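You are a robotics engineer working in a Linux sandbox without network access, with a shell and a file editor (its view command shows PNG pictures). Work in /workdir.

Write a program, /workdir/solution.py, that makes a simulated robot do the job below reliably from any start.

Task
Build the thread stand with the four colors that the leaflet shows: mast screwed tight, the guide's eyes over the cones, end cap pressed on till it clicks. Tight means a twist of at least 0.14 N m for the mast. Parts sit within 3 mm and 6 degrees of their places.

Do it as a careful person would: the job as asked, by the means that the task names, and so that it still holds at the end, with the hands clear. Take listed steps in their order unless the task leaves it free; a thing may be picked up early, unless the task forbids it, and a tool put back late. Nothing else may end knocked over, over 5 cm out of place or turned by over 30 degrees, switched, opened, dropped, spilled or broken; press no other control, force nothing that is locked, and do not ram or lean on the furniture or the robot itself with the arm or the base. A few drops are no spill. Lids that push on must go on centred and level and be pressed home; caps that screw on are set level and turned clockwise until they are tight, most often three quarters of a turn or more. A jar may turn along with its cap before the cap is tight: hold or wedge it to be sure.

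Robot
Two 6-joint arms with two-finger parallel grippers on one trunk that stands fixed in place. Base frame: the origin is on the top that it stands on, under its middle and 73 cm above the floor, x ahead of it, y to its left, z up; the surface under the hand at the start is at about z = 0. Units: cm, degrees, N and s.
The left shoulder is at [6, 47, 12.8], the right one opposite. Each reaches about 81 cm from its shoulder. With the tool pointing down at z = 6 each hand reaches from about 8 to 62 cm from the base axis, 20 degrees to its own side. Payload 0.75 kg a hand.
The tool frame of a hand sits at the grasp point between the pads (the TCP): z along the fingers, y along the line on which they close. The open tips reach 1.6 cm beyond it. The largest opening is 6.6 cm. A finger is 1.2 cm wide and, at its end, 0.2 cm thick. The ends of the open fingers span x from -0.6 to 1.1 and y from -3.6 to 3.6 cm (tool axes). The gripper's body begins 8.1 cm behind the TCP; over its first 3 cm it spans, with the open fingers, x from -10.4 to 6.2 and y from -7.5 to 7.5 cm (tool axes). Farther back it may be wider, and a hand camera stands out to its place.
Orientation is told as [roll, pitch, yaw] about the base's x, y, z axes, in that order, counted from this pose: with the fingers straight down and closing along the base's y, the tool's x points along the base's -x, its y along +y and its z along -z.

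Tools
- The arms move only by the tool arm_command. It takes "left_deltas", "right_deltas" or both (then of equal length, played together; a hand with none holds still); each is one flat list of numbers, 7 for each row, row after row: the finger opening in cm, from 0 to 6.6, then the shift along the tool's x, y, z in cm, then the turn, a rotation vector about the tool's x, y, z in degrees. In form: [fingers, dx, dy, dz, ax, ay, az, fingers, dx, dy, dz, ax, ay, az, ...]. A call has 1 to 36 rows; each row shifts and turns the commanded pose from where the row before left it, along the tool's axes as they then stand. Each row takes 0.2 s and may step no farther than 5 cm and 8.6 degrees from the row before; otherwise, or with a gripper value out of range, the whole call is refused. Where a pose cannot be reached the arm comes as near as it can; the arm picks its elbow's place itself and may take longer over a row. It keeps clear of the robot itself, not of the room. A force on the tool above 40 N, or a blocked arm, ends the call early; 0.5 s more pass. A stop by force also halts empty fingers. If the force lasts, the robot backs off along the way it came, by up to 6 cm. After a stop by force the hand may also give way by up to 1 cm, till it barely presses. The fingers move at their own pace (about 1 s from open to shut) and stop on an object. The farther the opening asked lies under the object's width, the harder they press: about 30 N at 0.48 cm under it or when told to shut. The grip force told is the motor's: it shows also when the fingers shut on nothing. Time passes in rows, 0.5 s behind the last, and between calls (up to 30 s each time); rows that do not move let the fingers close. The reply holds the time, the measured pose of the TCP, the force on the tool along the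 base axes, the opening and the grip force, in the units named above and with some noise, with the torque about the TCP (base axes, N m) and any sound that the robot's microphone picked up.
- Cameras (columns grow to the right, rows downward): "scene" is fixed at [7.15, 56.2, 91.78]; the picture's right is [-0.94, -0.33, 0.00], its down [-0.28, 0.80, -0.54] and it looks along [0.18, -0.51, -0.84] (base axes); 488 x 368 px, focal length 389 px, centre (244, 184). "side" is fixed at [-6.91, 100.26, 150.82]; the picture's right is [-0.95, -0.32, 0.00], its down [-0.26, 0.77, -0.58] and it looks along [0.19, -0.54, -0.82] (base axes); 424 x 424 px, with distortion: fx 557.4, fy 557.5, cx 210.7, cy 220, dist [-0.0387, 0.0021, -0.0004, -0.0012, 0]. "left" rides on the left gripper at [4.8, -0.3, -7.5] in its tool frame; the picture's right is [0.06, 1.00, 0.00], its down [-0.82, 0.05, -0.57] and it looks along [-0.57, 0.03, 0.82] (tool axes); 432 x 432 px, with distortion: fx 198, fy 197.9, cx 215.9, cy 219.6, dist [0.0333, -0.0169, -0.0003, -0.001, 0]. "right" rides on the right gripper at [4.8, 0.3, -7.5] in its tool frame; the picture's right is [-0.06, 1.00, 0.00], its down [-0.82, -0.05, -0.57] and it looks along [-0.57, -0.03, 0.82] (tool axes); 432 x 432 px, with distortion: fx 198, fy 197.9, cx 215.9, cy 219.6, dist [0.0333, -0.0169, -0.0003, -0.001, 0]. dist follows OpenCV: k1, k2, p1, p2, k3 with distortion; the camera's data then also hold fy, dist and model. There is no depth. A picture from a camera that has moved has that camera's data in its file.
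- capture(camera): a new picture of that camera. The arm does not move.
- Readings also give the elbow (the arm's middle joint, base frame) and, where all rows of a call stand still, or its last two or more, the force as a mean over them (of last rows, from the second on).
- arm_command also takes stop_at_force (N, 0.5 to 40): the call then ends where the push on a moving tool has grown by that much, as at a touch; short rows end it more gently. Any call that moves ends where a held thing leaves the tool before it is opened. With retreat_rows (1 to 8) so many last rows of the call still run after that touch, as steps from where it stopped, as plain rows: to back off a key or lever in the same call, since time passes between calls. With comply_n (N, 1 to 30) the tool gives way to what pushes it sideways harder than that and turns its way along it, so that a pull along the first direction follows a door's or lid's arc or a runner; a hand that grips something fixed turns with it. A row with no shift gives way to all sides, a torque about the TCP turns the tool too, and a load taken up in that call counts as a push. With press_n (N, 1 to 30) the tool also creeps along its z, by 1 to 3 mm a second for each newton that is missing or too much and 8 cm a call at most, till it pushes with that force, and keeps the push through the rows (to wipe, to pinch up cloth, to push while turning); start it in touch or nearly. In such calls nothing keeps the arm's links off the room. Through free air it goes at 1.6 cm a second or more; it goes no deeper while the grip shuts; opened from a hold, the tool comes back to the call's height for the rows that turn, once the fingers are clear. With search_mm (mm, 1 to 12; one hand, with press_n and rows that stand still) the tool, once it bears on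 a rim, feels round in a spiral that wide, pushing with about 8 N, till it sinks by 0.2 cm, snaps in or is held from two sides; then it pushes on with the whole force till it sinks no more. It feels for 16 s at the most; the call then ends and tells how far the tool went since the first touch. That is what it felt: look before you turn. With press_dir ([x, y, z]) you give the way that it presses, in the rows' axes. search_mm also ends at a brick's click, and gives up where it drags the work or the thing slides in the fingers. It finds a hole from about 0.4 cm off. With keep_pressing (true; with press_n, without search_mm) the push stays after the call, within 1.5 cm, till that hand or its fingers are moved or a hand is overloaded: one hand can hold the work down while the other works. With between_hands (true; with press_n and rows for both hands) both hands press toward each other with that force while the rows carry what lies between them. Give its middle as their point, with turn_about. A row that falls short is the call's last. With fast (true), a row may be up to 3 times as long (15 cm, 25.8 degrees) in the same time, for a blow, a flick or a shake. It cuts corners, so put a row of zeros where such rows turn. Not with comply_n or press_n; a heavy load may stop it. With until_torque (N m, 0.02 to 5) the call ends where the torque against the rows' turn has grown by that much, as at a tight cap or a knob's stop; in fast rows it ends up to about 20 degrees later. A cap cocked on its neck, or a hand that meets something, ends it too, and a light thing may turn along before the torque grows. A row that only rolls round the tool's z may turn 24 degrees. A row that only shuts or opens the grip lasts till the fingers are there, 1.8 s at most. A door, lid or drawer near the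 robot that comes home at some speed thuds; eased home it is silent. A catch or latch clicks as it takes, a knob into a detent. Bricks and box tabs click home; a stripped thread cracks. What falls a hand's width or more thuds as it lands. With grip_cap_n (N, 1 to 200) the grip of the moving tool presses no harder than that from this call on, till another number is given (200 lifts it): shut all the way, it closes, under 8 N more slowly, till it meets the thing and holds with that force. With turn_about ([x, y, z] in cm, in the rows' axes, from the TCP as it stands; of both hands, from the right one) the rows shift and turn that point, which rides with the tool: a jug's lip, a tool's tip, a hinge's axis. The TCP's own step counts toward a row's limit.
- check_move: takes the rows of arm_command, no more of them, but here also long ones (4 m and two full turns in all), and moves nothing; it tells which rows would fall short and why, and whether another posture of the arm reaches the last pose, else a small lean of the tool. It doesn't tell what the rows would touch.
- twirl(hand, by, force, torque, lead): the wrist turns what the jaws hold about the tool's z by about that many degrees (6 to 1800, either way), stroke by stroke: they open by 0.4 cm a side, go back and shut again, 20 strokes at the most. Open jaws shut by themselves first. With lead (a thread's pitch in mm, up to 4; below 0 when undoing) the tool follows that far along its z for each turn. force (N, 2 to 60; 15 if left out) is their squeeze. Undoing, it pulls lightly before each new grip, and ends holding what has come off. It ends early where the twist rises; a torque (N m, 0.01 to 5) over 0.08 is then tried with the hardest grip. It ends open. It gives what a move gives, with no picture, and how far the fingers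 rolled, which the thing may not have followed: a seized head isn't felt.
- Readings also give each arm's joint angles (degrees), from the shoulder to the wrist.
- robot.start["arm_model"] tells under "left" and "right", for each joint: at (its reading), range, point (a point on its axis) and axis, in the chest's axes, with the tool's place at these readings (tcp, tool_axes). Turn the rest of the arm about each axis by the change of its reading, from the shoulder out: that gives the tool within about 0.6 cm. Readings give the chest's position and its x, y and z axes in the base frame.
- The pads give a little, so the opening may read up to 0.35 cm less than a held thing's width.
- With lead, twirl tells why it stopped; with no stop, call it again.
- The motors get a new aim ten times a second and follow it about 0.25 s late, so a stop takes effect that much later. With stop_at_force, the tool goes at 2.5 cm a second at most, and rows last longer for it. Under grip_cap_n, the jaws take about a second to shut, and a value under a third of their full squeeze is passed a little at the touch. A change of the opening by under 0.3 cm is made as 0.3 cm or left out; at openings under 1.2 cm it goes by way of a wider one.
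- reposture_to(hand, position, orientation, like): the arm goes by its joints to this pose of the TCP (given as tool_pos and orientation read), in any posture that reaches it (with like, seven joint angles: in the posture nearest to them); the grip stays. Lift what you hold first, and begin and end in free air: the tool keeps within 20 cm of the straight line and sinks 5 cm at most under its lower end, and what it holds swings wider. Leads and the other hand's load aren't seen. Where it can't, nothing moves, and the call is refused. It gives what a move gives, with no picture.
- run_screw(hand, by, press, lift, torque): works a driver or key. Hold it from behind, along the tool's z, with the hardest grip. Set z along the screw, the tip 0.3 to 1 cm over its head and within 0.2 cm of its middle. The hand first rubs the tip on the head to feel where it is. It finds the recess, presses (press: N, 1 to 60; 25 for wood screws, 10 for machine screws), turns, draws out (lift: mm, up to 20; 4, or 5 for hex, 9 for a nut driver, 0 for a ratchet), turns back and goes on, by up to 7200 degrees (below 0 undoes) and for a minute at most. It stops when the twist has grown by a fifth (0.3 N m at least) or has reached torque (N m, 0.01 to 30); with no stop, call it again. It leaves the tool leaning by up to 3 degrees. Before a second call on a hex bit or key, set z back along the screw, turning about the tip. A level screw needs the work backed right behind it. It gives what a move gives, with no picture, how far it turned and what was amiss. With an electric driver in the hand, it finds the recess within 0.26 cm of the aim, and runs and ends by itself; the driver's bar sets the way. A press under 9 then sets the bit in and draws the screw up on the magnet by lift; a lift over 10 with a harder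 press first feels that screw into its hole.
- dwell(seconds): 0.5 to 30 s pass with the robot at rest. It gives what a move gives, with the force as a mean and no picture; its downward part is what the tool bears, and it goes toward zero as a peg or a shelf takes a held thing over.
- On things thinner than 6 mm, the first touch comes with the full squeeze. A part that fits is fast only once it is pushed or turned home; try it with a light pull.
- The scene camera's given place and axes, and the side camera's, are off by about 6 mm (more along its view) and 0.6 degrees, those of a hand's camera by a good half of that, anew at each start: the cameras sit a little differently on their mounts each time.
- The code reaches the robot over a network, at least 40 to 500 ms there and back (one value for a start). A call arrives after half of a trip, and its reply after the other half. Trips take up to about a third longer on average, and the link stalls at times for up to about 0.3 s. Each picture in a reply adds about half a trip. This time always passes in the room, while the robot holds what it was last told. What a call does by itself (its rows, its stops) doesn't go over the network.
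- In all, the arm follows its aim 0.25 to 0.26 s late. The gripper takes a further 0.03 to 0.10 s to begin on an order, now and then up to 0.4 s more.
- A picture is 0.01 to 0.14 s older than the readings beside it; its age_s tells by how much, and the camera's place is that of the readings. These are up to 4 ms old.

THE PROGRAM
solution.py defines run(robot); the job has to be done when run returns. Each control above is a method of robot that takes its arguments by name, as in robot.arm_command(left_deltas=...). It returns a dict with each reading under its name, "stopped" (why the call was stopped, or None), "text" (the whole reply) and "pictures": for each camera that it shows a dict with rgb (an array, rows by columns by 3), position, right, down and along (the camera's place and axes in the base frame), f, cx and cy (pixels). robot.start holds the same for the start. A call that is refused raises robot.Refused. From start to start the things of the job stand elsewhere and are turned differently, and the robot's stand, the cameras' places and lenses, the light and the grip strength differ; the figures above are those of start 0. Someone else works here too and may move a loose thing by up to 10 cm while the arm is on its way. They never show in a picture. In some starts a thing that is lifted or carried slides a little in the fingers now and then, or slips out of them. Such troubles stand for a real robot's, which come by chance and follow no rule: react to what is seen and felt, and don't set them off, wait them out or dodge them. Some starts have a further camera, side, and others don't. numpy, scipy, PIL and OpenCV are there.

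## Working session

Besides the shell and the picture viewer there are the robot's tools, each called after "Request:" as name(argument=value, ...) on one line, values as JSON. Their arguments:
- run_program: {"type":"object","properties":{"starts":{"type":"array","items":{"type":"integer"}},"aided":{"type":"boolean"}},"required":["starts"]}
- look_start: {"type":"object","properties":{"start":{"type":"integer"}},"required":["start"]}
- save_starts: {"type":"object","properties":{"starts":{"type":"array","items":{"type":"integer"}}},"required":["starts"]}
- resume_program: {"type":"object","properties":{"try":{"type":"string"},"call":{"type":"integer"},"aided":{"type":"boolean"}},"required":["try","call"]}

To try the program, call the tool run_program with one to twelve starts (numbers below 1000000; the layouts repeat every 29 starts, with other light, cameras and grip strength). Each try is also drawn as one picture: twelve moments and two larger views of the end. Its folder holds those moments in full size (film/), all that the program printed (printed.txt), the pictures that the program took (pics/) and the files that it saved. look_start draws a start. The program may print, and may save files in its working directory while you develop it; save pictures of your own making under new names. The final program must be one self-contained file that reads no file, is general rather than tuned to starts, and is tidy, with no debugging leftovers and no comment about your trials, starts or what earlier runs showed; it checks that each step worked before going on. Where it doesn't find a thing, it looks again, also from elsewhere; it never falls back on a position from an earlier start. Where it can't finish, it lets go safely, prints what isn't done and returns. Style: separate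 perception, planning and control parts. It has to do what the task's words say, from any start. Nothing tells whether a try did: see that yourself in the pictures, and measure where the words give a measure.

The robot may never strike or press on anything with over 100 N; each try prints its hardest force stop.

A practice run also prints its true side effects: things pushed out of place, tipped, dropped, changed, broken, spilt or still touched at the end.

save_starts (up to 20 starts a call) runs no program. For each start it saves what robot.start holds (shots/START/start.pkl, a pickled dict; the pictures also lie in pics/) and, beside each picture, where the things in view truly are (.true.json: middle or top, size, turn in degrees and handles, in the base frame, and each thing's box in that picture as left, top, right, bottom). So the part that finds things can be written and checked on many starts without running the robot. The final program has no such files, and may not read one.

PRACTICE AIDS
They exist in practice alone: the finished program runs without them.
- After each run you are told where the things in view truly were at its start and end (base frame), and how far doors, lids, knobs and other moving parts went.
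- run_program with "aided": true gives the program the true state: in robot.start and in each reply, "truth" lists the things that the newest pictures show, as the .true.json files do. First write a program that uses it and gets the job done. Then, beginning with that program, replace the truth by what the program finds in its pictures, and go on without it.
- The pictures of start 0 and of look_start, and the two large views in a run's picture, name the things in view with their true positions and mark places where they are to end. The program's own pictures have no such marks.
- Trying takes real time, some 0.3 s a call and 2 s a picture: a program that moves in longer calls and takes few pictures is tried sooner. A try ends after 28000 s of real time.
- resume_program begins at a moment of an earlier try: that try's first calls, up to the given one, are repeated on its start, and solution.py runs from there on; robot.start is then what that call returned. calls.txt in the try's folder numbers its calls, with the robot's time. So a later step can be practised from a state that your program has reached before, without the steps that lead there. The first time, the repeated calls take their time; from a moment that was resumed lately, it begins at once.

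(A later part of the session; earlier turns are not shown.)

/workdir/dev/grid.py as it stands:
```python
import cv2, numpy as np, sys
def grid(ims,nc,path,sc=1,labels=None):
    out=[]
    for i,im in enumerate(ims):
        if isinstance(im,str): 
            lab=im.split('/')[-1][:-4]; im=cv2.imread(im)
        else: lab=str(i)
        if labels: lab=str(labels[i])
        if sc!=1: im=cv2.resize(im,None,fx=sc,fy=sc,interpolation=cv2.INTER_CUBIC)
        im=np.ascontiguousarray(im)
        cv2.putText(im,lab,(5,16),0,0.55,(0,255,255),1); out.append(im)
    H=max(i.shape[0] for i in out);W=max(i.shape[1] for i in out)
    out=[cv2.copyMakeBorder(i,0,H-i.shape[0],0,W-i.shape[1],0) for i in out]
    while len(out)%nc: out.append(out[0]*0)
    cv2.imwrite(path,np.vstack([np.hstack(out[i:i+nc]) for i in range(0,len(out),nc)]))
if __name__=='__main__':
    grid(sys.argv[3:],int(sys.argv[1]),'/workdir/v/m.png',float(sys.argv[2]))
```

```bash
cd /workdir && cat src/30_camera.py src/40_fit.py
```

```text
# ======================================================================================
# Perception: pictures and self-calibration
# ======================================================================================
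BOARD_TOP = 0.9
BOARD_HALF = np.array([13.5, 45.0])
BOARD_COLOUR = np.array([76.0, 112.0, 93.0])
PAPER_WHITE = 205.0
BOARD_GRID = 5.08
BOARD_GRID_ORIGIN = np.array([2.16, 2.54])

# Balanced colour, how far its hue strays, and how much darker and lighter it gets (log scale).
MATERIALS = {
    "board": ((70, 104, 86), 0.07, 0.4, 0.2),
    "table": ((171, 163, 132), 0.04, 0.3, 0.2),
    "yellow": ((142, 109, 26), 0.25, 0.4, 0.3),
    "beige": ((134, 115, 82), 0.06, 0.3, 0.25),
    "red": ((111, 32, 26), 0.2, 0.4, 0.4),
    "blue": ((32, 44, 71), 0.12, 0.4, 0.3),
    "white": ((165, 163, 156), 0.05, 0.25, 0.4),
    "slate": ((60, 61, 63), 0.05, 0.25, 0.25),
    "black": ((28, 28, 27), 0.08, 0.8, 0.2),
}


def sample(image, uv):
    """Bilinear look-up of an image at an array of pixel positions."""
    flat = np.asarray(uv, np.float32).reshape(-1, 2)
    count = len(flat)
    flat = np.vstack([flat, np.zeros((256 - count % 256, 2), np.float32)]).reshape(-1, 256, 2)
    values = cv2.remap(image, flat, None, cv2.INTER_LINEAR, borderMode=cv2.BORDER_REPLICATE)
    return values.reshape((-1,) + image.shape[2:])[:count].reshape(np.shape(uv)[:-1] + image.shape[2:])


def blur(image, sigma):
    return cv2.GaussianBlur(image, (0, 0), sigma)


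def grow(mask, pixels):
    """A mask grown by so many pixels, or shrunk if the number is negative."""
    kernel = cv2.getStructuringElement(cv2.MORPH_ELLIPSE, (2 * abs(pixels) + 1,) * 2)
    return (cv2.dilate if pixels > 0 else cv2.erode)(mask.astype(np.uint8), kernel) > 0


def peak_offsets(score, offsets, curve=None):
    """For each row, where the score peaks (between samples) and how high."""
    curve = score if curve is None else curve
    k = np.clip(score.argmax(1), 1, score.shape[1] - 2)
    i = np.arange(len(k))
    a, b, c = curve[i, k - 1], curve[i, k], curve[i, k + 1]
    fine = np.clip(0.5 * (a - c) / np.minimum(a - 2 * b + c, -1e-9), -1, 1)
    return offsets[k] + fine * (offsets[1] - offsets[0]), score[i, k]


def material_odds(colour):
    """Likelihood of each material for balanced colours (an array that ends in r, g, b)."""
    logs = np.log(np.asarray(colour, np.float32) + 10)
    redness, blueness = logs[..., 0] - logs[..., 1], logs[..., 2] - logs[..., 1]
    light = logs.mean(-1)
    odds = {}
    for name, (rgb, hue_spread, darker, lighter) in MATERIALS.items():
        r, g, b = (float(v) for v in np.log(np.array(rgb) + 10.0))
        off = light - (r + g + b) / 3
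        cost = (((redness - (r - g)) ** 2 + (blueness - (b - g)) ** 2) / hue_spread ** 2
                + np.where(off < 0, off / darker, off / lighter) ** 2)
        odds[name] = (1 + cost / 5) ** -4 / (hue_spread * 10)
    total = sum(odds.values()) + 1e-4
    return {name: value / total for name, value in odds.items()}


class View:
    """One picture with its lens and its place. `pose` is the best estimate of the true place."""

    def __init__(self, picture, hand, q, tool, opening):
        self.pixels, self.gains = np.asarray(picture["rgb"], np.uint8), np.ones(3)
        u, _, vt = np.linalg.svd(np.array([picture["right"], picture["down"], picture["along"]], float).T)
        self.read = self.pose = Pose(picture["position"], u @ vt)
        self.focal = np.array([picture["f"], picture.get("fy", picture["f"])], float)
        self.centre = np.array([picture["cx"], picture["cy"]], float) - 0.5
        self.dist = np.array(picture.get("dist", np.zeros(5)), float)
        self.size = np.array(self.pixels.shape[1::-1])
        self.hand, self.q, self.opening = hand, q, opening
        self.read_tool = self.tool = tool
        self.carried, self.cache = [], {}

    @property
    def rgb(self):
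        return self.pixels.astype(np.float32)

    @property
    def colour(self):
        """The picture without its exposure and colour cast."""
        return self.pixels * self.gains.astype(np.float32)

    def _distort(self, xy):
        k1, k2, p1, p2, k3 = self.dist
        x, y = xy[..., 0], xy[..., 1]
        r2 = np.minimum(x * x + y * y, 2.8)
        k = 1 + r2 * (k1 + r2 * (k2 + r2 * k3))
        return np.stack([x * k + 2 * p1 * x * y + p2 * (r2 + 2 * x * x),
                         y * k + p1 * (r2 + 2 * y * y) + 2 * p2 * x * y], -1)

    def project(self, points):
        """Pixel positions of points; those behind the camera land far outside the picture."""
        local = self.pose.local(points)
        depth = local[..., 2:]
        uv = self._distort(local[..., :2] / np.maximum(depth, 0.5)) * self.focal + self.centre
        return np.where(depth > 0.5, np.clip(uv, -2000, 2000), -2000.0)

    def lens_rays(self, uv):
        seen = (np.asarray(uv, float) - self.centre) / self.focal
        xy = seen
        for _ in range(4):
            xy = xy + seen - self._distort(xy)
        return np.concatenate([xy, np.ones_like(xy[..., :1])], -1)

    def rays(self, uv):
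        return self.lens_rays(uv) @ self.pose.R.T

    def on_level(self, uv, z):
        rays = self.rays(uv)
        return self.pose.p + rays * ((z - self.pose.p[2]) / np.minimum(rays[..., 2:], -1e-3))

    def inside(self, uv, margin=1.0):
        return ((uv >= margin) & (uv <= self.size - 1 - margin)).all(-1)

    def green(self):
        if "green" not in self.cache:
            r, g, b = np.moveaxis(blur(self.rgb, 0.8) + 2, -1, 0)
            self.cache["green"] = grow(grow((g > 1.15 * r) & (g > 1.05 * b) & (g > 18), -1), 1)
        return self.cache["green"]

    def balance(self, gains):
        """Takes out exposure and colour cast by the board's green, or else with the gains given."""
        bare = grow(self.green(), -2)
        if bare.sum() > 1500:
            pixels = self.rgb[bare]
            lit = pixels[pixels[:, 1] >= np.percentile(pixels[:, 1], 40)]
            gains = BOARD_COLOUR / np.median(lit, axis=0)
        self.gains = gains
        return gains

    def tone(self):
        """The picture on a scale in which equal steps are about equally telling."""
        if "tone" not in self.cache:
            level = self.colour.mean(2, keepdims=True)
            self.cache["tone"] = (0.5 * self.colour + 1.5 * (self.colour - level)) / 60.0
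        return self.cache["tone"]

    def light(self):
        """For each pixel, how likely it shows a lit face and not a hole."""
        if "light" not in self.cache:
            self.cache["light"] = np.clip((self.colour[..., 0] - 60) / 70, 0, 1)
        return self.cache["light"]

    def share(self, *materials):
        """For each pixel, how likely it shows one of these materials."""
        if "materials" not in self.cache:
            odds = material_odds(blur(self.colour, 0.7))
            self.cache["materials"] = {name: (255 * value).astype(np.uint8) for name, value in odds.items()}
        if self.cache.get("asked") != materials:
            self.cache["asked"] = materials
            self.cache["share"] = sum(self.cache["materials"][name] / np.float32(255) for name in materials)
        return self.cache["share"]


def board_rim_points(view):
    """Pixels where the green board meets the bare table, with their outward normals."""
    green = view.green()
    if green.sum() < 200:
        return np.zeros((0, 2)), np.zeros((0, 2))
    r, g, b = np.moveaxis(blur(view.colour, 0.8) + 2, -1, 0)
    tan = (r > 0.9 * g) & (r < 1.2 * g) & (b < 0.89 * g) & (b > 0.6 * g)
    table = (tan | (view.rgb.max(2) > 248)) & (g > 1.1 * np.median(g[green]))
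    soft = blur(green.astype(np.float32), 2.0)
    v, u = (index[::3] for index in np.nonzero(green & ~grow(green, -1)))
    uv = np.stack([u, v], 1).astype(float)
    normal = -unit(np.stack([cv2.Sobel(soft, cv2.CV_32F, 1, 0)[v, u], cv2.Sobel(soft, cv2.CV_32F, 0, 1)[v, u]], 1))

    def across(image, offsets):
        return sample(image.astype(np.float32), uv[:, None] + normal[:, None] * np.array(offsets)[:, None])

    keep = ((across(table, [4, 6, 8, 11]).mean(1) > 0.7) & (across(green, [-2, -4]).mean(1) > 0.7)
            & (across(green, range(5, 30, 2)).max(1) < 0.3) & view.inside(uv, 5))
    offsets = np.arange(-3, 3.01, 0.5)
    profile = across(blur(view.rgb[..., 0], 0.7), offsets)
    shift, _ = peak_offsets(profile[:, 2:] - profile[:, :-2], offsets[1:-1])
    return (uv + normal * shift[:, None])[keep], normal[keep]


def board_grid_points(view, board, reach):
    """Pixels on the board's printed grid near where it is expected: (pixels, axis, coordinate)."""
    pieces = []
    for axis in (0, 1):
        lines = BOARD_GRID_ORIGIN[axis] + BOARD_GRID * np.arange(-10, 10)
        along = np.arange(1.75 - BOARD_HALF[1 - axis], BOARD_HALF[1 - axis] - 1.2, 2.5)
        for line in lines[np.abs(lines) < BOARD_HALF[axis] - 0.8]:
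            pieces += [(line, s, 0, 0) if axis == 0 else (s, line, 0, 1) for s in along]
    pieces = np.array(pieces)
    middle = board(pieces[:, :3])
    near = view.inside(view.project(middle), 8) & (np.linalg.norm(middle - view.pose.p, axis=1) < 44)
    pieces, middle = pieces[near], middle[near]
    axis = pieces[:, 3].astype(int)
    if len(pieces) == 0:
        return np.zeros((0, 2)), axis, np.zeros(0)
    line = view.project(middle[:, None] + board.R.T[1 - axis][:, None] * np.linspace(-1.2, 1.2, 17)[:, None])
    normal = unit(line[:, -1] - line[:, 0]) @ np.array([[0.0, 1.0], [-1.0, 0.0]])
    offsets = np.arange(-reach - 3, reach + 3.01, 0.5)
    uv = line[:, None] + normal[:, None, None] * offsets[:, None, None]
    light = ndimage.gaussian_filter1d(sample(np.log(view.rgb.sum(2) + 12), uv).mean(2), 1.0, axis=1)
    bare = (sample(grow(view.green(), -1).astype(np.float32), uv) * view.inside(uv)).min(2)
    mid = light[:, 5:-5]
    ridge = mid - (light[:, 2:-8] + light[:, 8:-2]) / 2
    score = np.minimum(1.5 * ridge, 2 * np.minimum(mid - light[:, :-10], mid - light[:, 10:]))
    score *= ndimage.minimum_filter1d(bare, 11, axis=1)[:, 5:-5] > 0.5
    shift, strength = peak_offsets(score, offsets[5:-5], ridge)
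    keep = (strength > 0.012) & (np.abs(shift) < reach)
    return ((line[:, 8] + normal * shift[:, None])[keep], axis[keep], pieces[np.arange(len(axis)), axis][keep])


class Calibration:
    """Estimates each arm's joint offsets, sag and camera mount, and the board's place, from the
    board's rim and grid in the hand cameras' pictures."""
    ARM_MEAN = np.r_[np.zeros(12), 0.05, -0.35, -0.4, np.zeros(3)]
    ARM_SPREAD = np.r_[1.0, 0.8, 0.8, 2.5, 2.0, 3.5, [0.35] * 3, 0.35, 0.35, 0.5, 0.06, 0.15, 0.25, [0.08] * 3]
    PICTURE_SPREAD = np.r_[[0.05] * 3, [0.03] * 3]
    SIZE = len(ARM_MEAN)

    def __init__(self, chains):
        self.chains = chains
        self.slot = {hand: slice(i * self.SIZE, (i + 1) * self.SIZE) for i, hand in enumerate(chains)}
        self.x = np.r_[self.ARM_MEAN, self.ARM_MEAN, np.zeros(3)]
        self.mean = self.x.copy()
        self.info = np.diag(np.r_[self.ARM_SPREAD, self.ARM_SPREAD, 10.0, 10.0, 10.0] ** -2.0)

    @property
    def board(self):
        return flat_pose(self.x[-3], self.x[-2], BOARD_TOP, self.x[-1])

    def _terms(self, hand, q):
        """The joints' true angles less their readings at this posture, and what they depend on."""
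        tool, axes, points = self.chains[hand].forward(q)
        masses = [((points[1] + points[2]) / 2, 0.08), ((points[2] + points[4]) / 2, 0.07), (tool([-1, 0, -11]), 0.08)]
        load = np.zeros((6, 3))
        for k, j in enumerate((1, 2, 4)):
            load[j, k] = sum(m * cross(at - points[j], -UP) @ axes[j] for at, m in masses[k:])
        x = self.x[self.slot[hand]]
        return x[:6] + load @ x[12:15], tool, axes, points, load

    def offsets(self, hand, q):
        return self._terms(hand, q)[0]

    def shift(self, hand):
        return self.x[self.slot[hand]][15:18]

    def _predict(self, view):
        """Sets the view's place from the model; returns how its place on the board varies with x."""
        offsets, tool, axes, points, load = self._terms(view.hand, view.q)
        error = Chain.screws(axes, points, offsets)[0].shifted(self.shift(view.hand))
        x = self.x[self.slot[view.hand]]
        view.pose = error @ view.read.turned(tool.R @ x[6:9]).shifted(tool.R @ x[9:12])
        view.tool = error @ view.read_tool
        joints = Chain.jacobian(axes, points, view.read.p)
        basis = np.zeros((6, len(self.x)))
        basis[:, self.slot[view.hand]] = np.hstack([joints, np.kron(np.eye(2), tool.R), joints @ load, np.eye(6)[:, 3:]])
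        basis[3, -3] = basis[4, -2] = -1.0
        basis[:, -1:] = -Chain.jacobian(UP[None], self.board.p[None], view.pose.p)
        return basis

    def _lines(self, view, uv, axis, value):
        """Misfit in pixels of points that should lie on lines of the board, and its derivatives."""
        board = self.board
        rays = view.rays(uv)
        arm = rays * ((BOARD_TOP - view.pose.p[2]) / np.minimum(rays[:, 2:], -1e-3))
        normal = board.R.T[axis]
        slope = normal - UP * (np.sum(normal * rays, 1) / np.minimum(rays[:, 2], -1e-3))[:, None]
        pixel = np.linalg.norm((slope @ view.pose.R)[:, :2], axis=1) * (arm @ view.pose.axis) / view.focal[0]
        misfit = np.sum((view.pose.p + arm - board.p) * normal, 1) - value
        return misfit / pixel, np.hstack([np.radians(cross(arm, slope)), slope]) / pixel[:, None]

    def _evidence(self, view, scale, grid_reach):
        """Normal equations for the view's place from the rim and the grid. Things on the board make
        false rims inside it only, so while the fit is rough, what lies outside counts for more."""
        if "rim" not in view.cache:
            view.cache["rim"] = board_rim_points(view)
        uv, normal = view.cache["rim"]
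        at = self.board.local(view.on_level(uv, BOARD_TOP))
        out = self.board.local(view.on_level(uv + normal, BOARD_TOP)) - at
        axis = (np.abs(out[:, 1]) > np.abs(out[:, 0])).astype(int)
        i = np.arange(len(uv))
        value = np.sign(out[i, axis]) * (BOARD_HALF[axis] - 0.04)
        keep = (np.abs(at[i, axis] - value) < 7) & (np.linalg.norm(self.board(at) - view.pose.p, axis=1) < 60)
        sets = [(uv[keep], axis[keep], value[keep], 0.9, 3.0 if scale > 2 else 1.0)]
        if grid_reach:
            view.cache["grid"] = board_grid_points(view, self.board, grid_reach)
        if "grid" in view.cache:
            sets.append(view.cache["grid"] + (0.3, 1.0))
        H, g, misfits = np.zeros((6, 6)), np.zeros(6), []
        for uv, axis, value, noise, outside in sets:
            misfit, slope = self._lines(view, uv, axis, value)
            reach = scale * np.where(misfit * value > 0, outside, 1.0)
            weight = 1 / (1 + (misfit / reach) ** 2) ** 2 / max(noise, scale) ** 2
            H += slope.T @ (slope * weight[:, None])
            g += slope.T @ (misfit * weight)
            misfits.append(np.abs(misfit))
        view.misfit = np.concatenate(misfits)
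        return H, g

    def _step(self, views, scale, grid_reach=0):
        """One Gauss-Newton step; returns the information that the views and the prior hold."""
        info, pull = self.info.copy(), self.info @ (self.x - self.mean)
        for view in views:
            basis = self._predict(view)
            H, g = self._evidence(view, scale, grid_reach)
            soften = np.linalg.inv(np.eye(6) + H * self.PICTURE_SPREAD ** 2)
            info += basis.T @ soften @ H @ basis
            pull += basis.T @ soften @ g
        self.x = self.x - np.linalg.solve(info, pull)
        return info

    def _polish(self, view):
        self._predict(view)
        H, g = self._evidence(view, 0.6, 0)
        step = -np.linalg.solve(H + np.diag(self.PICTURE_SPREAD ** -2.0), g)
        nudge = view.pose.turned(step[:3]).shifted(step[3:]) @ view.pose.inverse()
        view.pose, view.tool = nudge @ view.pose, nudge @ view.tool

    def seed_board(self, views):
        """Places the board roughly, from the green that the views show."""
        points = []
        for view in views:
            self._predict(view)
            v, u = np.nonzero(grow(view.green(), -3)[::4, ::4])
            found = view.on_level(np.stack([u, v], 1) * 4.0, BOARD_TOP)
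            points.append(found[np.linalg.norm(found - view.pose.p, axis=1) < 55, :2])
        cells = np.unique(np.round(np.vstack(points)), axis=0)
        if len(cells) < 300:
            raise Trouble("the work board is not in sight")
        along = np.linalg.svd(cells - cells.mean(0), full_matrices=False)[2][0]
        frame = flat_pose(0, 0, 0, heading(along * np.sign(along[1])) - 90)
        low, high = np.percentile(cells @ frame.R[:2, :2], [1, 99], axis=0)
        self.x[-3:] = self.mean[-3:] = np.r_[frame.R[:2, :2] @ (low + high) / 2, frame.yaw]

    def solve(self, views):
        """Calibrates from scratch on a set of views; returns the share of their points that fit."""
        self.__init__(self.chains)
        self.seed_board(views)
        for view in views:
            view.cache.pop("grid", None)
        for scale, reach in ((40, 0), (20, 0), (10, 0), (5, 0), (3, 0), (1.5, 0), (2, 4), (1, 0), (0.7, 2), (0.6, 0)):
            info = self._step(views, scale, reach)
        self.info, self.mean = info, self.x.copy()
        for view in views:
            self._polish(view)
        return min(np.mean(np.concatenate([view.misfit for view in views if view.hand == hand]) < 1.2)
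                   for hand in self.chains)

    def add(self, view):
        """Places one more view and learns from it. A board that has slid is found again."""
        self._predict(view)
        self._evidence(view, 1.0, 0)
        if len(view.misfit) > 25 and np.percentile(view.misfit, 30) > 1.5:
            spread = np.linalg.inv(self.info)
            spread[-3:, -3:] += np.eye(3) * 4.0
            self.info = np.linalg.inv(spread)
            for scale in (12, 6, 3):
                self._step([view], scale)
        for scale, reach in ((1.5, 3), (0.8, 0), (0.6, 0)):
            info = self._step([view], scale, reach)
        self.info, self.mean = info, self.x.copy()
        self._polish(view)
# ======================================================================================
# Perception: fitting shapes to pictures
# ======================================================================================
QUARTER_TURN = np.array([[0.0, -1.0], [1.0, 0.0]])


def before_lens(local, nearest=0.7):
    """The part of a convex piece, in a camera's frame, that lies ahead of it."""
    ahead = local[:, 2] > nearest
    a, b = local[ahead][::len(local) // 200 + 1, None], local[~ahead][::len(local) // 200 + 1]
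    cuts = a + (b - a) * (nearest - a[..., 2:]) / (b[:, 2:] - a[..., 2:])
    return np.vstack([local[ahead], cuts.reshape(-1, 3)])


def hulls_of(view, pieces):
    """Outlines of convex pieces in the undistorted picture: (corners, their points in space)."""
    found = []
    for points in pieces:
        local = before_lens(view.pose.local(points))
        if len(local) >= 3:
            xy = local[:, :2] / local[:, 2:] * view.focal[0]
            order = cv2.convexHull(xy.astype(np.float32), returnPoints=False)[:, 0]
            if len(order) >= 3:
                found.append((xy[order], view.pose(local[order])))
    return found


def covered(xy, corners, margin):
    """Which points lie in a convex outline grown by a margin (pixels)."""
    hit = ((xy > corners.min(0) - margin - 1) & (xy < corners.max(0) + margin + 1)).all(1)
    if hit.any():
        out = unit(np.roll(corners, -1, 0) - corners) @ QUARTER_TURN
        hit[hit] = (xy[hit] @ out.T - np.sum(corners * out, 1)).max(1) < margin
    return hit


def finger_hulls(view):
    if "fingers" not in view.cache:
        view.cache["fingers"] = hulls_of(view, [view.tool(p) for p in finger_shape(round(view.opening, 1)).pieces])
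    return view.cache["fingers"]


def blockers(view, others, target=None):
    """Outlines of the fingers, their load and those other parts that may stand in front of a point."""
    limit = np.inf if target is None else np.linalg.norm(target - view.pose.p)
    pieces = [part.pose(piece) for part in [*others, *view.carried] for piece in part.shape.solids
              if part.shape not in (BASE, PEG_BLOCK, LEAFLET)]
    return finger_hulls(view) + hulls_of(view, [p for p in pieces if np.linalg.norm(p.mean(0) - view.pose.p) < limit])


def look_alike_hulls(view, shape, others):
    """Outlines of the parts against which a shape doesn't stand out."""
    return hulls_of(view, [part.pose(piece) for part in others for piece in part.shape.pieces
                           if part.shape is not LEAFLET and shape.materials[0] in part.shape.materials])


def hidden(view, points, hulls, margin=3.0):
    """Which points lie outside the picture or behind one of these outlines."""
    local = view.pose.local(points)
    xy = local[:, :2] / np.maximum(local[:, 2:], 0.5) * view.focal[0]
    out = ~view.inside(view.project(points), 4)
    for corners, _ in hulls:
        out |= covered(xy, corners, margin)
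    return out


def contour(view, pieces, in_front, masks=(), spacing=2.5, margin=3.0):
    """Points along the joint outline of convex pieces, with their outward normals in the picture.
    What lies behind the outlines `in_front`, or within those of the `masks`, is left out."""
    hulls = hulls_of(view, pieces)
    points, normals = [np.zeros((0, 3))], [np.zeros((0, 2))]
    for hull in hulls:
        corners, space = (np.vstack([loop, loop[:1]]) for loop in hull)
        beyond = (np.abs(corners) > view.size / 2) * np.sign(corners)
        in_sight = ~(beyond[1:] * beyond[:-1] > 0).any(1)
        length = np.r_[0, np.cumsum(np.minimum(np.linalg.norm(np.diff(corners, axis=0), axis=1), 400) * in_sight + 1e-6)]
        count = int(np.clip(length[-1] / spacing, 16, 300))
        at = np.interp((np.arange(count) + 0.5) * length[-1] / count, length, np.arange(len(length)))
        edge = np.minimum(at.astype(int), len(corners) - 2)
        along = space[edge + 1] - space[edge]
        found = space[edge] + along * (at - edge)[:, None]
        normal = unit(view.project(found + 0.01 * unit(along)) - view.project(found)) @ QUARTER_TURN
        keep = ~hidden(view, found, in_front, margin) & (length[-1] > 20)
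        local = view.pose.local(found)
        xy = local[:, :2] / local[:, 2:] * view.focal[0]
        for other, _ in hulls:
            keep &= ~covered(xy + normal, other, 0.0)
        for other, _ in masks:
            keep &= ~covered(xy, other, 1.0)
        points.append(found[keep])
        normals.append(normal[keep])
    return np.vstack(points), np.vstack(normals)


def find_edges(view, uv, normal, inside, reach):
    """Along each normal, the colour step that leaves the region `inside`, if one is given: (offset, quality)."""
    offsets = np.arange(-reach - 3, reach + 3.01, 0.5)
    tangent = normal @ QUARTER_TURN
    lines = uv[:, None, None] + normal[:, None, None] * offsets[:, None, None] + tangent[:, None, None] * np.array([[-1.0], [0.0], [1.0]])
    colour = ndimage.gaussian_filter1d(sample(view.tone(), lines).mean(2), 1.2, axis=1)
    step = np.linalg.norm(colour[:, 7:-3] - colour[:, 3:-7], axis=2)
    score = np.sqrt(step) * 0.5
    if inside is not None:
        member = sample(inside, lines).mean(2)
        score *= np.maximum(member[:, :-10] + member[:, 1:-9] - member[:, 10:] - member[:, 9:-1], 0)
    score *= (step >= np.roll(step, 1, 1)) & (step >= np.roll(step, -1, 1))
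    score *= 1 / (1 + (offsets[5:-5] / (1.5 * reach)) ** 2)
    shift, strength = peak_offsets(score, offsets[5:-5], step)
    return shift, np.clip(strength / 0.25, 0, 1) ** 2 * view.inside(uv + normal * shift[:, None], 3)


def outlines(view, shape, pose, in_front, alike):
    """The edges that a shape should show: (points, normals, the region that they bound or None, which
    points may be too faint to see). Faint are shiny pieces and what stands before the outlines `alike`."""
    def faces_camera(rim, facing):
        return (pose.R @ facing) @ unit(view.pose.p - pose(rim.mean(0))) > 0.3

    masks = hulls_of(view, [pose(piece) for piece in shape.plain])
    points, normals = contour(view, [pose(piece) for piece in shape.pieces], in_front, masks)
    found = [(points, normals, view.share(*shape.materials), hidden(view, points, alike, 1.0)),
             contour(view, [pose(piece) for piece in shape.shiny], in_front, spacing=1.5) + (None, True)]
    for rim, facing in shape.holes:
        if faces_camera(rim, facing):
            points, normals = contour(view, [pose(rim)], in_front)
            found.append((points, -normals, view.light(), False))
    for rim, facing in shape.rims:
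        if faces_camera(rim, facing):
            over = [pose(piece) for piece in shape.pieces + shape.plain if (piece @ facing).min() > rim[0] @ facing - 0.01]
            found.append(contour(view, [pose(rim)], in_front + hulls_of(view, over), (), 1.0, 1.0) + (None, False))
    return [edges for edges in found if len(edges[0]) >= 6]


class Fit:
    """A fitted pose with the share of the outline that bears it out, how many points that is,
    and a grade that also counts how closely they do."""

    def __init__(self, pose, share=0.0, count=0, grade=0.0):
        self.pose, self.share, self.count, self.grade = pose, share, count, grade

    def holds(self, share=0.55, count=25):
        return self.share >= share and self.count >= count


def best_fit(fits):
    return max(fits, key=lambda fit: fit.grade)


def fit_pose(views, shape, prior, spread, others=(), reaches=(6, 3, 2), start=None):
    """Moves a shape until its outline lies on the edges in the pictures. `spread` is how far it
    may stray from the prior pose: turn (degrees) and shift (cm) along the base's axes."""
    pose, weights = start or prior, np.array(spread, float) ** -2.0
    target = None if shape is BASE else pose(shape.pieces[0].mean(0))
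    obstructions = [(blockers(view, others, target), look_alike_hulls(view, shape, others)) for view in views]
    for reach in reaches:
        slopes, misfits, qualities, faint = [], [], [], []
        for view, (in_front, alike) in zip(views, obstructions):
            for points, normal, inside, excused in outlines(view, shape, pose, in_front, alike):
                uv = view.project(points)
                offset, quality = find_edges(view, uv, normal, inside, reach)
                push = np.stack([np.sum((view.project(points + 0.01 * e) - uv) * normal, 1) for e in np.eye(3)], 1) / 0.01
                slopes.append(np.hstack([np.radians(cross(points - pose.p, push)), push]))
                misfits.append(offset)
                qualities.append(quality)
                faint.append(np.broadcast_to(excused, len(points)))
        if not slopes:
            return Fit(pose)
        slope, misfit, quality = np.vstack(slopes), np.concatenate(misfits), np.concatenate(qualities)
        strayed, step = np.r_[rotvec(pose.R @ prior.R.T), pose.p - prior.p], np.zeros(6)
        for scale in reach * np.array([1.0, 0.6, 0.4, 0.3, 0.25]):
            weight = quality / (1 + ((misfit - slope @ step) / scale) ** 2) ** 2 / max(scale, 1.0) ** 2
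            step = np.linalg.solve(slope.T @ (slope * weight[:, None]) + np.diag(weights),
                                   slope.T @ (misfit * weight) - weights * strayed)
        pose = pose.turned(step[:3]).shifted(step[3:])
    left = np.where(quality > 0.3, np.abs(misfit - slope @ step), np.inf)
    left = np.r_[left[(left < 1.0) | ~np.concatenate(faint)], np.inf]
    return Fit(pose, np.mean(left < 1.0), int(np.sum(left < 1.0)), np.mean(1 / (1 + (left / 0.7) ** 2)))
```

```bash
cd /workdir && cat dev/rec.py dev/S.py dev/sum.sh dev/dry.py; ls runs | tail -20
```

```text
import resource, pickle, time, traceback, json
np.set_printoptions(suppress=True, linewidth=200)
REC = {'views': [], 'calls': [], 'marks': {}, 'fits': []}
RESUME = None
NOTE = open('note.txt', 'a')
def note(*a): print(*[np.round(x, 2) if isinstance(x, (np.ndarray, float, np.floating)) else x for x in a], file=NOTE, flush=True)
def pp(p): return 'p%s t%.1f/%.0f y%.1f' % (np.round(p.p, 2), p.tilt, heading(p.axis), p.yaw)
def pr(p): return None if p is None else (p.p, p.R)
SHAPES = {s.name: s for s in INVENTORY}
def pstate(parts): return [(p.shape.name, pr(p.pose), pr(p.seat)) for p in parts]
def unstate(l):
    out = []
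    for n, p, s in l: out.append(Part(SHAPES[n], Pose(*p))); out[-1].seat = s and Pose(*s)
    return out
def _slim(v):
    d = dict(v.__dict__); d.pop('cache'); d.pop('pixels')
    for k in ('read', 'pose', 'tool', 'read_tool'): d[k] = pr(d[k])
    d['carried'] = pstate(v.carried); return d
def wrap_method(owner, name, before=None, after=None):
    inner = getattr(owner, name)
    def outer(*a, **k):
        state = before(*a, **k) if before else None
        r = inner(*a, **k)
        if after: after(state, r, *a, **k)
        return r
    setattr(owner, name, outer)
def _pic(_, v, self, arm):
    v.index = len(REC['views']); v.call = self.robot.n; REC['views'].append(v); cv2.imwrite('v%d.png' % v.index, v.pixels)
    if v.index > 70 or v.index > 18 and REC.get('step') is not None:
        for i, old in enumerate(REC['views'][:-20] if REC.get('step') is None else REC['views'][:-2]):
            if not isinstance(old, dict): REC['views'][i] = _slim(old)
wrap_method(Hands, 'picture', after=_pic)
def _look(_, v, self, arm): v.parts = pstate(self.room.parts); v.board = pr(self.room.board)
wrap_method(Worker, 'look', after=_look)
LAST = []
_fit_pose = fit_pose
def fit_pose(*a, **k):
    f = _fit_pose(*a, **k); LAST.append(f); return f
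def _refit0(self, part, views): LAST.clear(); return part.pose
def _refit1(old, r, self, part, views):
    note(' refit', part.shape.name, 'v%d' % views[0].index, len(views), pp(part.pose), 'moved', part.pose.p - old.p, ' '.join('%.2f/%d' % (f.share, f.count) for f in LAST[:1] + ([best_fit(LAST[1:])] if LAST[1:] else [])), '' if r else 'FAILED')
    REC['fits'].append((part.shape.name, [v.index for v in views], pr(old), pr(part.pose)))
wrap_method(Room, 'refit', _refit0, _refit1)
_fit_load = fit_load
def fit_load(view, load, others):
    old = load.pose; LAST.clear(); ok = _fit_load(view, load, others); f = best_fit(LAST); turn = rotvec(load.pose.R @ old.R.T); g = old.local([0, 0, 0])
    note(' load', 'v%d' % view.index, 'slid', load.pose(g), 'turned', turn, '%.2f/%d' % (f.share, f.count), 'WIDE' if len(LAST) > 5 else '', '' if ok else 'LOST', 'g%.2f' % view.opening); return ok
wrap_method(Worker, 'pick', lambda self, part, arm, hold, tool, lift: note('PICK', part.shape.name, arm.hand, 'lean %.0f' % hold.lean, pp(part.pose), 'q', arm.solve(tool).round(0)))
wrap_method(Worker, 'put_down', lambda self, arm, tool: note('PUTDOWN', arm.hand, pp(tool)))
wrap_method(Worker, 'inspect', after=lambda _, r, self, part: note('INSPECTED', pp(part.pose)))
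wrap_method(Worker, 'survey', lambda self, turn, step=None: note('SURVEY', turn))
wrap_method(Worker, 'settle', lambda self, *a: self.hands.robot.n, lambda n, r, self, arm, pose, tol: note(' settled', self.hands.robot.n - n, arm.pose.p - pose.p))
wrap_method(Worker, 'travel', after=lambda _, r, self, arm, pose: note(' travelled', arm.hand, arm.pose.p - pose.p))
wrap_method(Room, 'take_stock', after=lambda _, r, self, *a: note('STOCK', len(self.parts), 'board', self.calibration.x[-3:], *['\n   %s %s' % (p.shape.name, pp(p.pose)) for p in self.parts]))
wrap_method(Calibration, 'solve', after=lambda _, r, *a: note('CALIB', r))
wrap_method(Assembler, 'insert', lambda self, arm, step, tool: (mark(self, 'insert%d' % REC['step']), note('INSERT', arm.hand, 'q', arm.solve(tool).round(0))))
TRACE = []
def _nudge(*a): TRACE.append(a[-3].pose(a[-1]))
wrap_method(Hands, 'nudge', _nudge)
def _feel(_, r, self, arm, top, up, play):
    T = np.array(TRACE + [arm.pose(arm.load.pose.p)]) - top(arm.load.pose.p); h = T @ up
    note('FEEL', r[0], 'off', r[1][:2], 'h', h, 'side', np.linalg.norm(T - h[:, None] * up, axis=1), 'Fz', arm.force[2])
wrap_method(Assembler, 'feel', lambda *a: TRACE.clear(), _feel)
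wrap_method(Search, 'likeliest', after=lambda _, r, self: r.any() and note('AIMED', r))
wrap_method(Assembler, 'lower', after=lambda _, r, self, arm, seat: note('LOWER', r, seat.local(arm.pose(arm.load.pose.p)), 'F', arm.force))
wrap_method(Assembler, 'press', after=lambda _, r, self, arm, down: note('PRESS', r, arm.force))
wrap_method(Assembler, 'start_thread', lambda self, arm: arm.pose, lambda q, r, self, arm: note('THREAD', rotvec(arm.pose.R @ q.R.T), arm.pose.p - q.p, arm.torque))
wrap_method(Assembler, 'screw', lambda self: (mark(self, 'screw'), note('SCREW')))
wrap_method(Assembler, 'tighten', after=lambda _, r, self, arm, path: note('TIGHTEN', r, arm.hand, arm.torque, 'lean', angle_between(arm.pose.axis, -UP)))
def _seated(_, r, self, step):
    if r: note('SEATED', step.shape.name, *[pp(step.seat.inverse() @ p.seat) for p in self.room.all(step.shape) if p.seat and step.accepts(self.room.one(BASE).pose, p.pose)])
wrap_method(Assembler, 'seated', after=_seated)
def _trouble(self, text): Exception.__init__(self, text); note('TROUBLE', text, [f.name for f in traceback.extract_stack()[-6:-1]])
Trouble.__init__ = _trouble
def _persist(self, step, troubles): REC['step'] = step.index; mark(self, 'step%d' % step.index); note('STEP', step.index, step.shape.name, 'MB', resource.getrusage(resource.RUSAGE_SELF).ru_maxrss // 1024)
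wrap_method(Assembler, 'persist', _persist)
_steps = assembly_steps
def assembly_steps(colours):
    steps = _steps(colours)
    for i, s in enumerate(steps): s.index = i
    return steps[RESUME[2]['step'] if RESUME else 0:]
def mark(c, name):
    cal = c.hands.calibration
    REC['marks'].setdefault(name, pickle.loads(pickle.dumps((c.hands.robot.n, dict(step=REC['step'], cal=(cal.x, cal.mean, cal.info), parts=pstate(c.room.parts), gains=c.hands.gains,
        arms=[(a.way, a.aim, None, a.grip, a.width, a.load and pstate([a.load])) for a in c.arms])))))
_read = Assembler.read_leaflet
def read_leaflet(c):
    if not RESUME: return _read(c)
    s = RESUME[2]; cal = c.hands.calibration; cal.x, cal.mean, cal.info = s['cal']; c.hands.gains = s['gains']; c.room.parts = unstate(s['parts']); c.hands.robot.n = RESUME[0]
    c.hands.note(c.hands.robot.dwell(seconds=.5))
    for a, (a.way, a.aim, a.play, a.grip, a.width, l) in zip(c.arms, s['arms']): a.load = l and unstate(l)[0]
    return ['blue', 'white', 'black', 'beige']
Assembler.read_leaflet = read_leaflet
class Logged:
    def __init__(s, robot): s.r = robot; s.start = robot.start; s.Refused = robot.Refused; s.n = 0
    def __getattr__(s, name):
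        def call(**k):
            try: r = getattr(s.r, name)(**k)
            except s.Refused as e: note('REFUSED', e); raise
            s.n += 1
            if name != 'capture':
                hs = [h for h in ('left', 'right') if h + '_deltas' in k]
                note('  #%d %.1fs' % (s.n, r['clock']), {a: b for a, b in k.items() if not a.endswith('_deltas')} or '', *[
                    '%s n%d %s %s F%s T%s g%.2f/%.0f' % (h[0], len(k.get(h + '_deltas', ())) // 7, r[h + '_tool_pos'], r[h + '_orientation'], r[h + '_contact_force'], r[h + '_torque'], r[h + '_opening'], r[h + '_gripper_force']) for h in hs], r['stopped'] or '')
                extra = [l for l in r['text'].split('\n') if not l.startswith(('left', 'right', 'clock', 'chest', 'stops so far'))]
                if extra: note('TEXT', ' | '.join(extra)[:300])
                REC['calls'].append((s.n, k, {a: b for a, b in r.items() if a != 'pictures'}))
            elif r.get('truth'):
                REC['calls'].append((s.n, k, {'truth': r['truth']}))
            return r
        return call
_run = run
def run(robot):
    robot = Logged(robot)
    try: _run(robot)
    except Exception: print(traceback.format_exc()[-600:]); note('CRASH', traceback.format_exc())
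    note('CALLS', robot.n, 'MB', resource.getrusage(resource.RUSAGE_SELF).ru_maxrss // 1024, 'cpu', time.process_time())
    pickle.dump(dict(REC, start={k: v for k, v in robot.start.items() if k != 'pictures'}, views=[v if isinstance(v, dict) else _slim(v) for v in REC['views']]), open('log.pkl', 'wb'))
import sys,glob,pickle,time; sys.path.insert(0,'/workdir/dev')
for _f in sorted(glob.glob('/workdir/src/*.py')): exec(compile(open(_f).read(),_f,'exec'))
from grid import grid
np.set_printoptions(suppress=True,linewidth=200,precision=2)
def rpose(st,h): return Pose(st[h+'_tool_pos'],Rotation.from_euler('xyz',st[h+'_orientation'],degrees=True).as_matrix()@TOOL_DOWN)
def probe_views(run):
    L=pickle.load(open(run+'/log.pkl','rb')); st=L[0]['r']; ch={h:Chain(st,h) for h in('left','right')}; V=[]
    for e in L:
        if e['kind']=='cap' and e['c'] in ch:
            h=e['c']; v=View(e['r']['pictures'][h],h,np.array(e['state'][h+'_joint angles'])[Chain.JOINTS],rpose(e['state'],h),e['state'][h+'_opening']); v.balance(np.ones(3)); V.append(v)
    return ch,V

def shot_views(s):
    st=pickle.load(open(f'/workdir/shots/{s}/start.pkl','rb')); ch={h:Chain(st,h) for h in('left','right')}; V=[]
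    for h in ch:
        v=View(st['pictures'][h],h,np.array(st[h+'_joint angles'])[Chain.JOINTS],rpose(st,h),st[h+'_opening']); v.balance(np.ones(3)); V.append(v)
    return ch,V
def bgr(v,sc=1,gain=1):
    im=np.clip(v.colour*gain,0,255).astype(np.uint8)[:,:,::-1].copy()
    return im if sc==1 else cv2.resize(im,None,fx=sc,fy=sc,interpolation=cv2.INTER_CUBIC)
def dots(im,uv,col,sc=1):
    for u in np.reshape(uv,(-1,2)):
        x,y=np.round((u+.5)*sc-.5).astype(int)
        if 0<=x<im.shape[1] and 0<=y<im.shape[0]: im[y:y+1+(sc>1.5),x:x+1+(sc>1.5)]=col
def overlay(v,parts,sc=2,gain=1.3,metal=True):
    im=bgr(v,sc,gain)
    for p in parts:
        P,n=contour(v,[p.pose(x) for x in p.shape.pieces],finger_hulls(v),(),3); dots(im,v.project(P),(255,0,255),sc)
        if metal and p.shape.plain:
            P,n=contour(v,[p.pose(x) for x in p.shape.plain],finger_hulls(v),(),4); dots(im,v.project(P),(255,255,0),sc)
    return im
def zoom(v,parts,at,half=60,n=380,gain=1.3):
    c=v.project(np.array(at,float)); sc=n/2/half
    M=np.array([[sc,0,n/2-c[0]*sc],[0,sc,n/2-c[1]*sc]]); im=cv2.warpAffine(bgr(v,1,gain),M,(n,n),flags=cv2.INTER_CUBIC)
    for p in parts:
        for pcs,h,col in ((p.shape.pieces,p.shape.holes,(255,0,255)),(p.shape.plain,[],(255,255,0))):
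            if pcs: P,_=contour(v,[p.pose(x) for x in pcs],finger_hulls(v)); dots(im,(v.project(P)-c)*sc+n/2,col,1)
    return im
SHAPES={s.name:s for s in INVENTORY}
def unstate(l):
    out=[]
    for n,p,s in l: out.append(Part(SHAPES[n],Pose(*p))); out[-1].seat=s and Pose(*s)
    return out
def pp(p): return 'p%s t%.1f/%.0f y%.1f' % (np.round(p.p, 2), p.tilt, heading(p.axis), p.yaw)
def load(run):
    f=glob.glob(f'/workdir/runs/{run}*/log.pkl')[0]; L=pickle.load(open(f,'rb')); V=[]
    for d in L['views']:
        d=dict(d); px=d.pop('rgb',None); v=View.__new__(View); v.__dict__.update(d); v.cache={}; v.carried=unstate(d.get('carried',[])); v.parts=unstate(d.get('parts',[]))
        v.pixels=px if px is not None else cv2.imread(f[:-7]+'v%d.png'%d['index'])
        for k in ('read','pose','tool','read_tool'): setattr(v,k,Pose(*d[k]))
        V.append(v)
    return L,V
def recal(run):
    L,V=load(run); ch={h:Chain(L['start'],h) for h in('left','right')}; C=Calibration(ch); q=C.solve(V); return L,V,C,q
#!/bin/bash
for d in /workdir/runs/$1_start*; do echo -n "$(basename $d) "; grep -h "^STEP\|^FEEL\|^LOWER\|TROUBLE\|TIGHTEN\|PRESS\|PUTDOWN\|CRASH" $d/note.txt | awk '/^STEP/{printf " |%s:",$2;next} /^FEEL/{printf "%s",($2=="True"?"+":"-");next} /^LOWER/{printf "%s",($2=="True"?"":"L");next} /^PUTDOWN/{printf ">";next} /^TROUBLE/{printf "!";next} {printf "%s%s",substr($1,1,1),substr($2,1,1)}'; echo " $(grep -h CALLS $d/note.txt)"; grep -h "TROUBLE\|REFUSED" $d/note.txt | cut -c1-110 | sed "s/'outer', //g" | uniq -c | head -8; done
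"""Kinematic dry run of the planning on all layouts."""
from t17 import *
import traceback
KN={'cone stand base':BASE,'cone holder':HOLDER,'mast':MAST,'peg block':PEG_BLOCK,'end cap':CAP,'thread guide':GUIDE,'leaflet':LEAFLET,**{c+' thread cone':CONES[c] for c in THREAD_COLOURS}}
def parts_of(s):
    T=truth(s); out=[]; tb=[t for t in T if t['name']=='green work board'][0]
    for t in T:
        sh=KN.get(t['name'])
        if sh is None: continue
        x,y,z=t['centre']; z0=t['foot_top_z'][0]; tilt=t.get('tilt',0)
        if sh is LEAFLET: p=flat_pose(x,y,0,t['yaw']+90)@Pose((-9.9,0,0))
        elif sh is BASE:
            p=flat_pose(x,y,.9,t['yaw']); p=p.turned([0,-tilt,0],np.array([21,y,.9])); p=p.shifted(np.r_[(np.array([x,y,z])-p(sh.middle))[:2],0])
        elif sh is GUIDE: p=flat_pose(x,y,z0,t['yaw'])@Pose((0,2.85,0))
        elif sh is PEG_BLOCK: p=flat_pose(x,y,z0,t['yaw'])
        elif tilt>45:
            p=Pose(R=rot(UP*(AZ+(94 if sh is CAP else -81)))@rot([0,tilt,0])); g=.9*(abs(y-tb['centre'][1])<45 and abs(x-34.5)<13.5); p=p.shifted(np.array([x,y,0])-p(sh.middle)*[1,1,0]); p=p.raised(g-p(sh.corners)[:,2].min())
        elif tilt>0:
            p=Pose(R=rot([-tilt*np.sign(y),0,0])); p=p.shifted(np.array([x,y,z])-p(sh.middle))
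        else: p=flat_pose(x,y,z0)
        out.append(Part(sh,p))
    return tb['centre'],out
class Robot: pass
class DryHands(Hands):
    def send(self,rows,**o): return False
    def follow(self,paths,speed=3.5,free=True,**o):
        for a,p in paths.items():
            self.rows+=len(a.paced(p,speed))+3; a.read_q=p[-1]-self.calibration.offsets(a.hand,p[-1]); a.opening=a.grip or a.opening
            if a.load and a.load.shape in(MAST,GUIDE):
                t=max((a.place(q)[0]@a.load.pose).tilt for q in p)
                if t>15: log.append('tilt%d'%t)
        if 'until_torque' in o: self.turn+=1; return self.turn>2
    def set_grip(self,a,o,**k): a.grip=o; a.opening=o or self.w
class V: pass
class Dry(Assembler):
    def look(self,a): v=V(); v.tool=a.pose; return v
    def pick(self,part,arm,hold,tool,lift):
        self.hands.w=hold.width; log.append('%s%d'%(arm.hand[0].upper(),hold.lean)+('h' if part.shape is GUIDE and hold.width>2 else 'b' if part.shape is GUIDE and hold.width<1 else '')); super().pick(part,arm,hold,tool,lift)
    def insert(self,arm,step,tool):
        q=arm.solve(tool.raised(step.handling.entry+HOVER)); c=Planner(self.room,self.arms,step).fitting(arm,held(arm.load,arm.width))[0]
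        if c>6: log.append('(c%d e%d)'%(c,q[2]))
        super().insert(arm,step,tool)
    def put_down(self,arm,tool): log.append('>(%d,%d)'%tuple(tool.p[:2])); super().put_down(arm,tool)
    def press(self,*a): self.hands.heard='snap'; return True
    def tighten(self,arm,path): log.append('screw %s%d/%d'%(arm.hand[0].upper(),angle_between(arm.pose.axis,-self.room.one(BASE).pose.axis),10*len(path))); return True
    def inspect(self,part):
        arm=min(self.arms,key=lambda arm:flat_distance(arm.chain.shoulder,part.middle)); self.park(self.hands.other(arm)); arm.grip=6.6
        P=side_views(self.space(arm),part.middle); log.append('i%d'%len(P))
        for p in P: self.travel(arm,p)
    def start_thread(self,arm): q=arm.pose; super().start_thread(arm); self.hands.turn=0; log.append('t%d'%np.linalg.norm(rotvec(q.R.T@arm.pose.R)))
    def screw(self): self.hands.w=2.5; super().screw()
Room.refit=lambda *a:True
_route=Space.route
def route(self,a,b,c):
    r=_route(self,a,b,c)
    if r is None: log.append('!%.0f'%c)
    return r
Space.route=route
AZ=0
if __name__=='__main__':
  for s in [int(a) for a in sys.argv[1:]] or [s for s in range(29) if s!=22]:
    r=Robot(); r.start=pickle.load(open(f'/workdir/shots/{s}/start.pkl','rb')); log=[]; t0=time.time()
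    d=Dry(r); H=d.hands; H.__class__=DryHands; H.rows=0; H.turn=0; b,d.room.parts=parts_of(s); H.calibration.x[-3:]=b[0],b[1],0
    for a in d.arms: a.read_q=a.solve(mirrored(a,OUTER_SURVEY[-1],d.board_shift()))
    try:
        for st in assembly_steps(['blue','white','black','beige']):
            log.append('|'+{HOLDER:'',MAST:'M ',GUIDE:'G ',CAP:'C '}.get(st.shape,'c')); d.do(st)
        d.clear_hands(None)
    except Trouble as e: log.append('TROUBLE '+str(e))
    print(s,'%.0fs/%.0fs'%(time.time()-t0,H.rows*.2),''.join(l if l[0] in '|>' or l[0] in 'LR' else ' '+l for l in log),flush=True)
024_start12
025_start0
025_start12
026_start12
027_start12
027_start9
028_start12
028_start9
029_start0
029_start12
029_start21
029_start3
030_start0
030_start14
030_start16
030_start2
030_start20
030_start21
030_start4
030_start7
```

```bash
cd /workdir && sed -n '/^STEP 9/,$p' runs/030_start14/note.txt | grep -v "^  #" | cut -c1-220 | head -50
```

```text
STEP 9 thread guide MB 266
PICK thread guide right lean 0 p[36.73 -0.51  0.92] t0.0/-172 y92.3 q [54. 53. 43.  0. 84. 52.]
 travelled left [-0.21  0.3   0.4 ]
 travelled right [-0.13  0.01 -0.88]
 refit thread guide v79 1 p[36.83 -0.51  0.88] t0.0/-31 y92.4 moved [ 0.1   0.   -0.04] 0.90/291 
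 settled 3 [ 0.01 -0.04  0.04]
 load v80 slid [ 0.02 -0.14 -0.02] turned [-0.15 -0.7  -0.35] 0.84/217   g1.08
TROUBLE there is no way to bring the thread guide to its seat ['outer', 'persist', 'do', 'fit', 'destination']
SURVEY 0
 travelled right [-0.37 -0.35  0.72]
 travelled left [ 0.25 -0.21 -0.45]
 refit base v81 3 p[24.83  0.77  0.94] t0.5/-154 y99.7 moved [-0.    0.02  0.01] 0.98/262 
 refit peg block v85 7 p[27.13 41.64  0.85] t0.0/86 y-90.0 moved [ 0.08  0.02 -0.03] 0.92/366 
 refit end cap v88 7 p[36.66 44.26  0.91] t0.0/-157 y0.0 moved [0.1  0.03 0.  ] 0.96/126 
STOCK 14 board [34.59  1.88 -0.07] 
   leaflet p[51.5   9.91 -0.01] t0.0/70 y3.5 
   base p[24.83  0.77  0.94] t0.5/-154 y99.7 
   peg block p[27.13 41.64  0.85] t0.0/86 y-90.0 
   red cone p[ 26.   -28.63   0.91] t0.0/-10 y0.0 
   end cap p[36.66 44.26  0.91] t0.0/-157 y0.0 
   cone holder p[ 29.28 -10.     2.51] t0.8/157 y-1.6 
   cone holder p[27.93 -2.56  2.63] t0.4/-104 y-21.4 
   cone holder p[26.7   4.84  2.65] t0.4/-97 y-65.4 
   cone holder p[25.48 12.22  2.62] t0.1/-47 y3.5 
   blue cone p[29.07 -9.82  2.96] t0.2/-153 y32.8 
   white cone p[27.81 -2.36  3.03] t0.3/-126 y37.7 
   black cone p[26.7   4.94  2.89] t0.3/-147 y-119.9 
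   beige cone p[25.47 12.22  2.98] t0.3/130 y49.4 
   mast p[21.2   0.05  3.76] t0.4/98 y99.7
 travelled left [-0.35  0.14  0.43]
TROUBLE there is no way to bring the thread guide to its seat ['outer', 'persist', 'do', 'fit', 'destination']
SURVEY 1
 travelled left [ 0.01 -0.21 -0.64]
 refit base v89 2 p[24.84  0.76  0.95] t0.5/-154 y99.8 moved [ 0.01 -0.01  0.01] 0.97/195 
 refit peg block v93 6 p[27.14 41.64  0.82] t0.0/158 y-90.1 moved [ 0.01 -0.   -0.03] 0.90/331 
 refit end cap v96 7 p[36.66 44.27  0.91] t0.0/-139 y0.0 moved [0. 0. 0.] 0.97/131 
STOCK 14 board [34.59  1.88 -0.07] 
   leaflet p[51.5   9.91 -0.01] t0.0/70 y3.5 
   base p[24.84  0.76  0.95] t0.5/-154 y99.8 
   peg block p[27.14 41.64  0.82] t0.0/158 y-90.1 
   red cone p[ 26.   -28.63   0.91] t0.0/-10 y0.0 
   end cap p[36.66 44.27  0.91] t0.0/-139 y0.0 
   cone holder p[ 29.3  -10.     2.53] t0.8/156 y-1.5 
   cone holder p[27.95 -2.57  2.64] t0.4/-104 y-21.4 
   cone holder p[26.71  4.84  2.66] t0.4/-97 y-65.4 
   cone holder p[25.48 12.22  2.63] t0.1/-45 y3.5 
   blue cone p[29.09 -9.82  2.97] t0.2/-154 y32.8 
   white cone p[27.82 -2.36  3.04] t0.3/-126 y37.7 
   black cone p[26.71  4.94  2.91] t0.3/-147 y-119.8 
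   beige cone p[25.47 12.22  3.  ] t0.3/129 y49.5 
```

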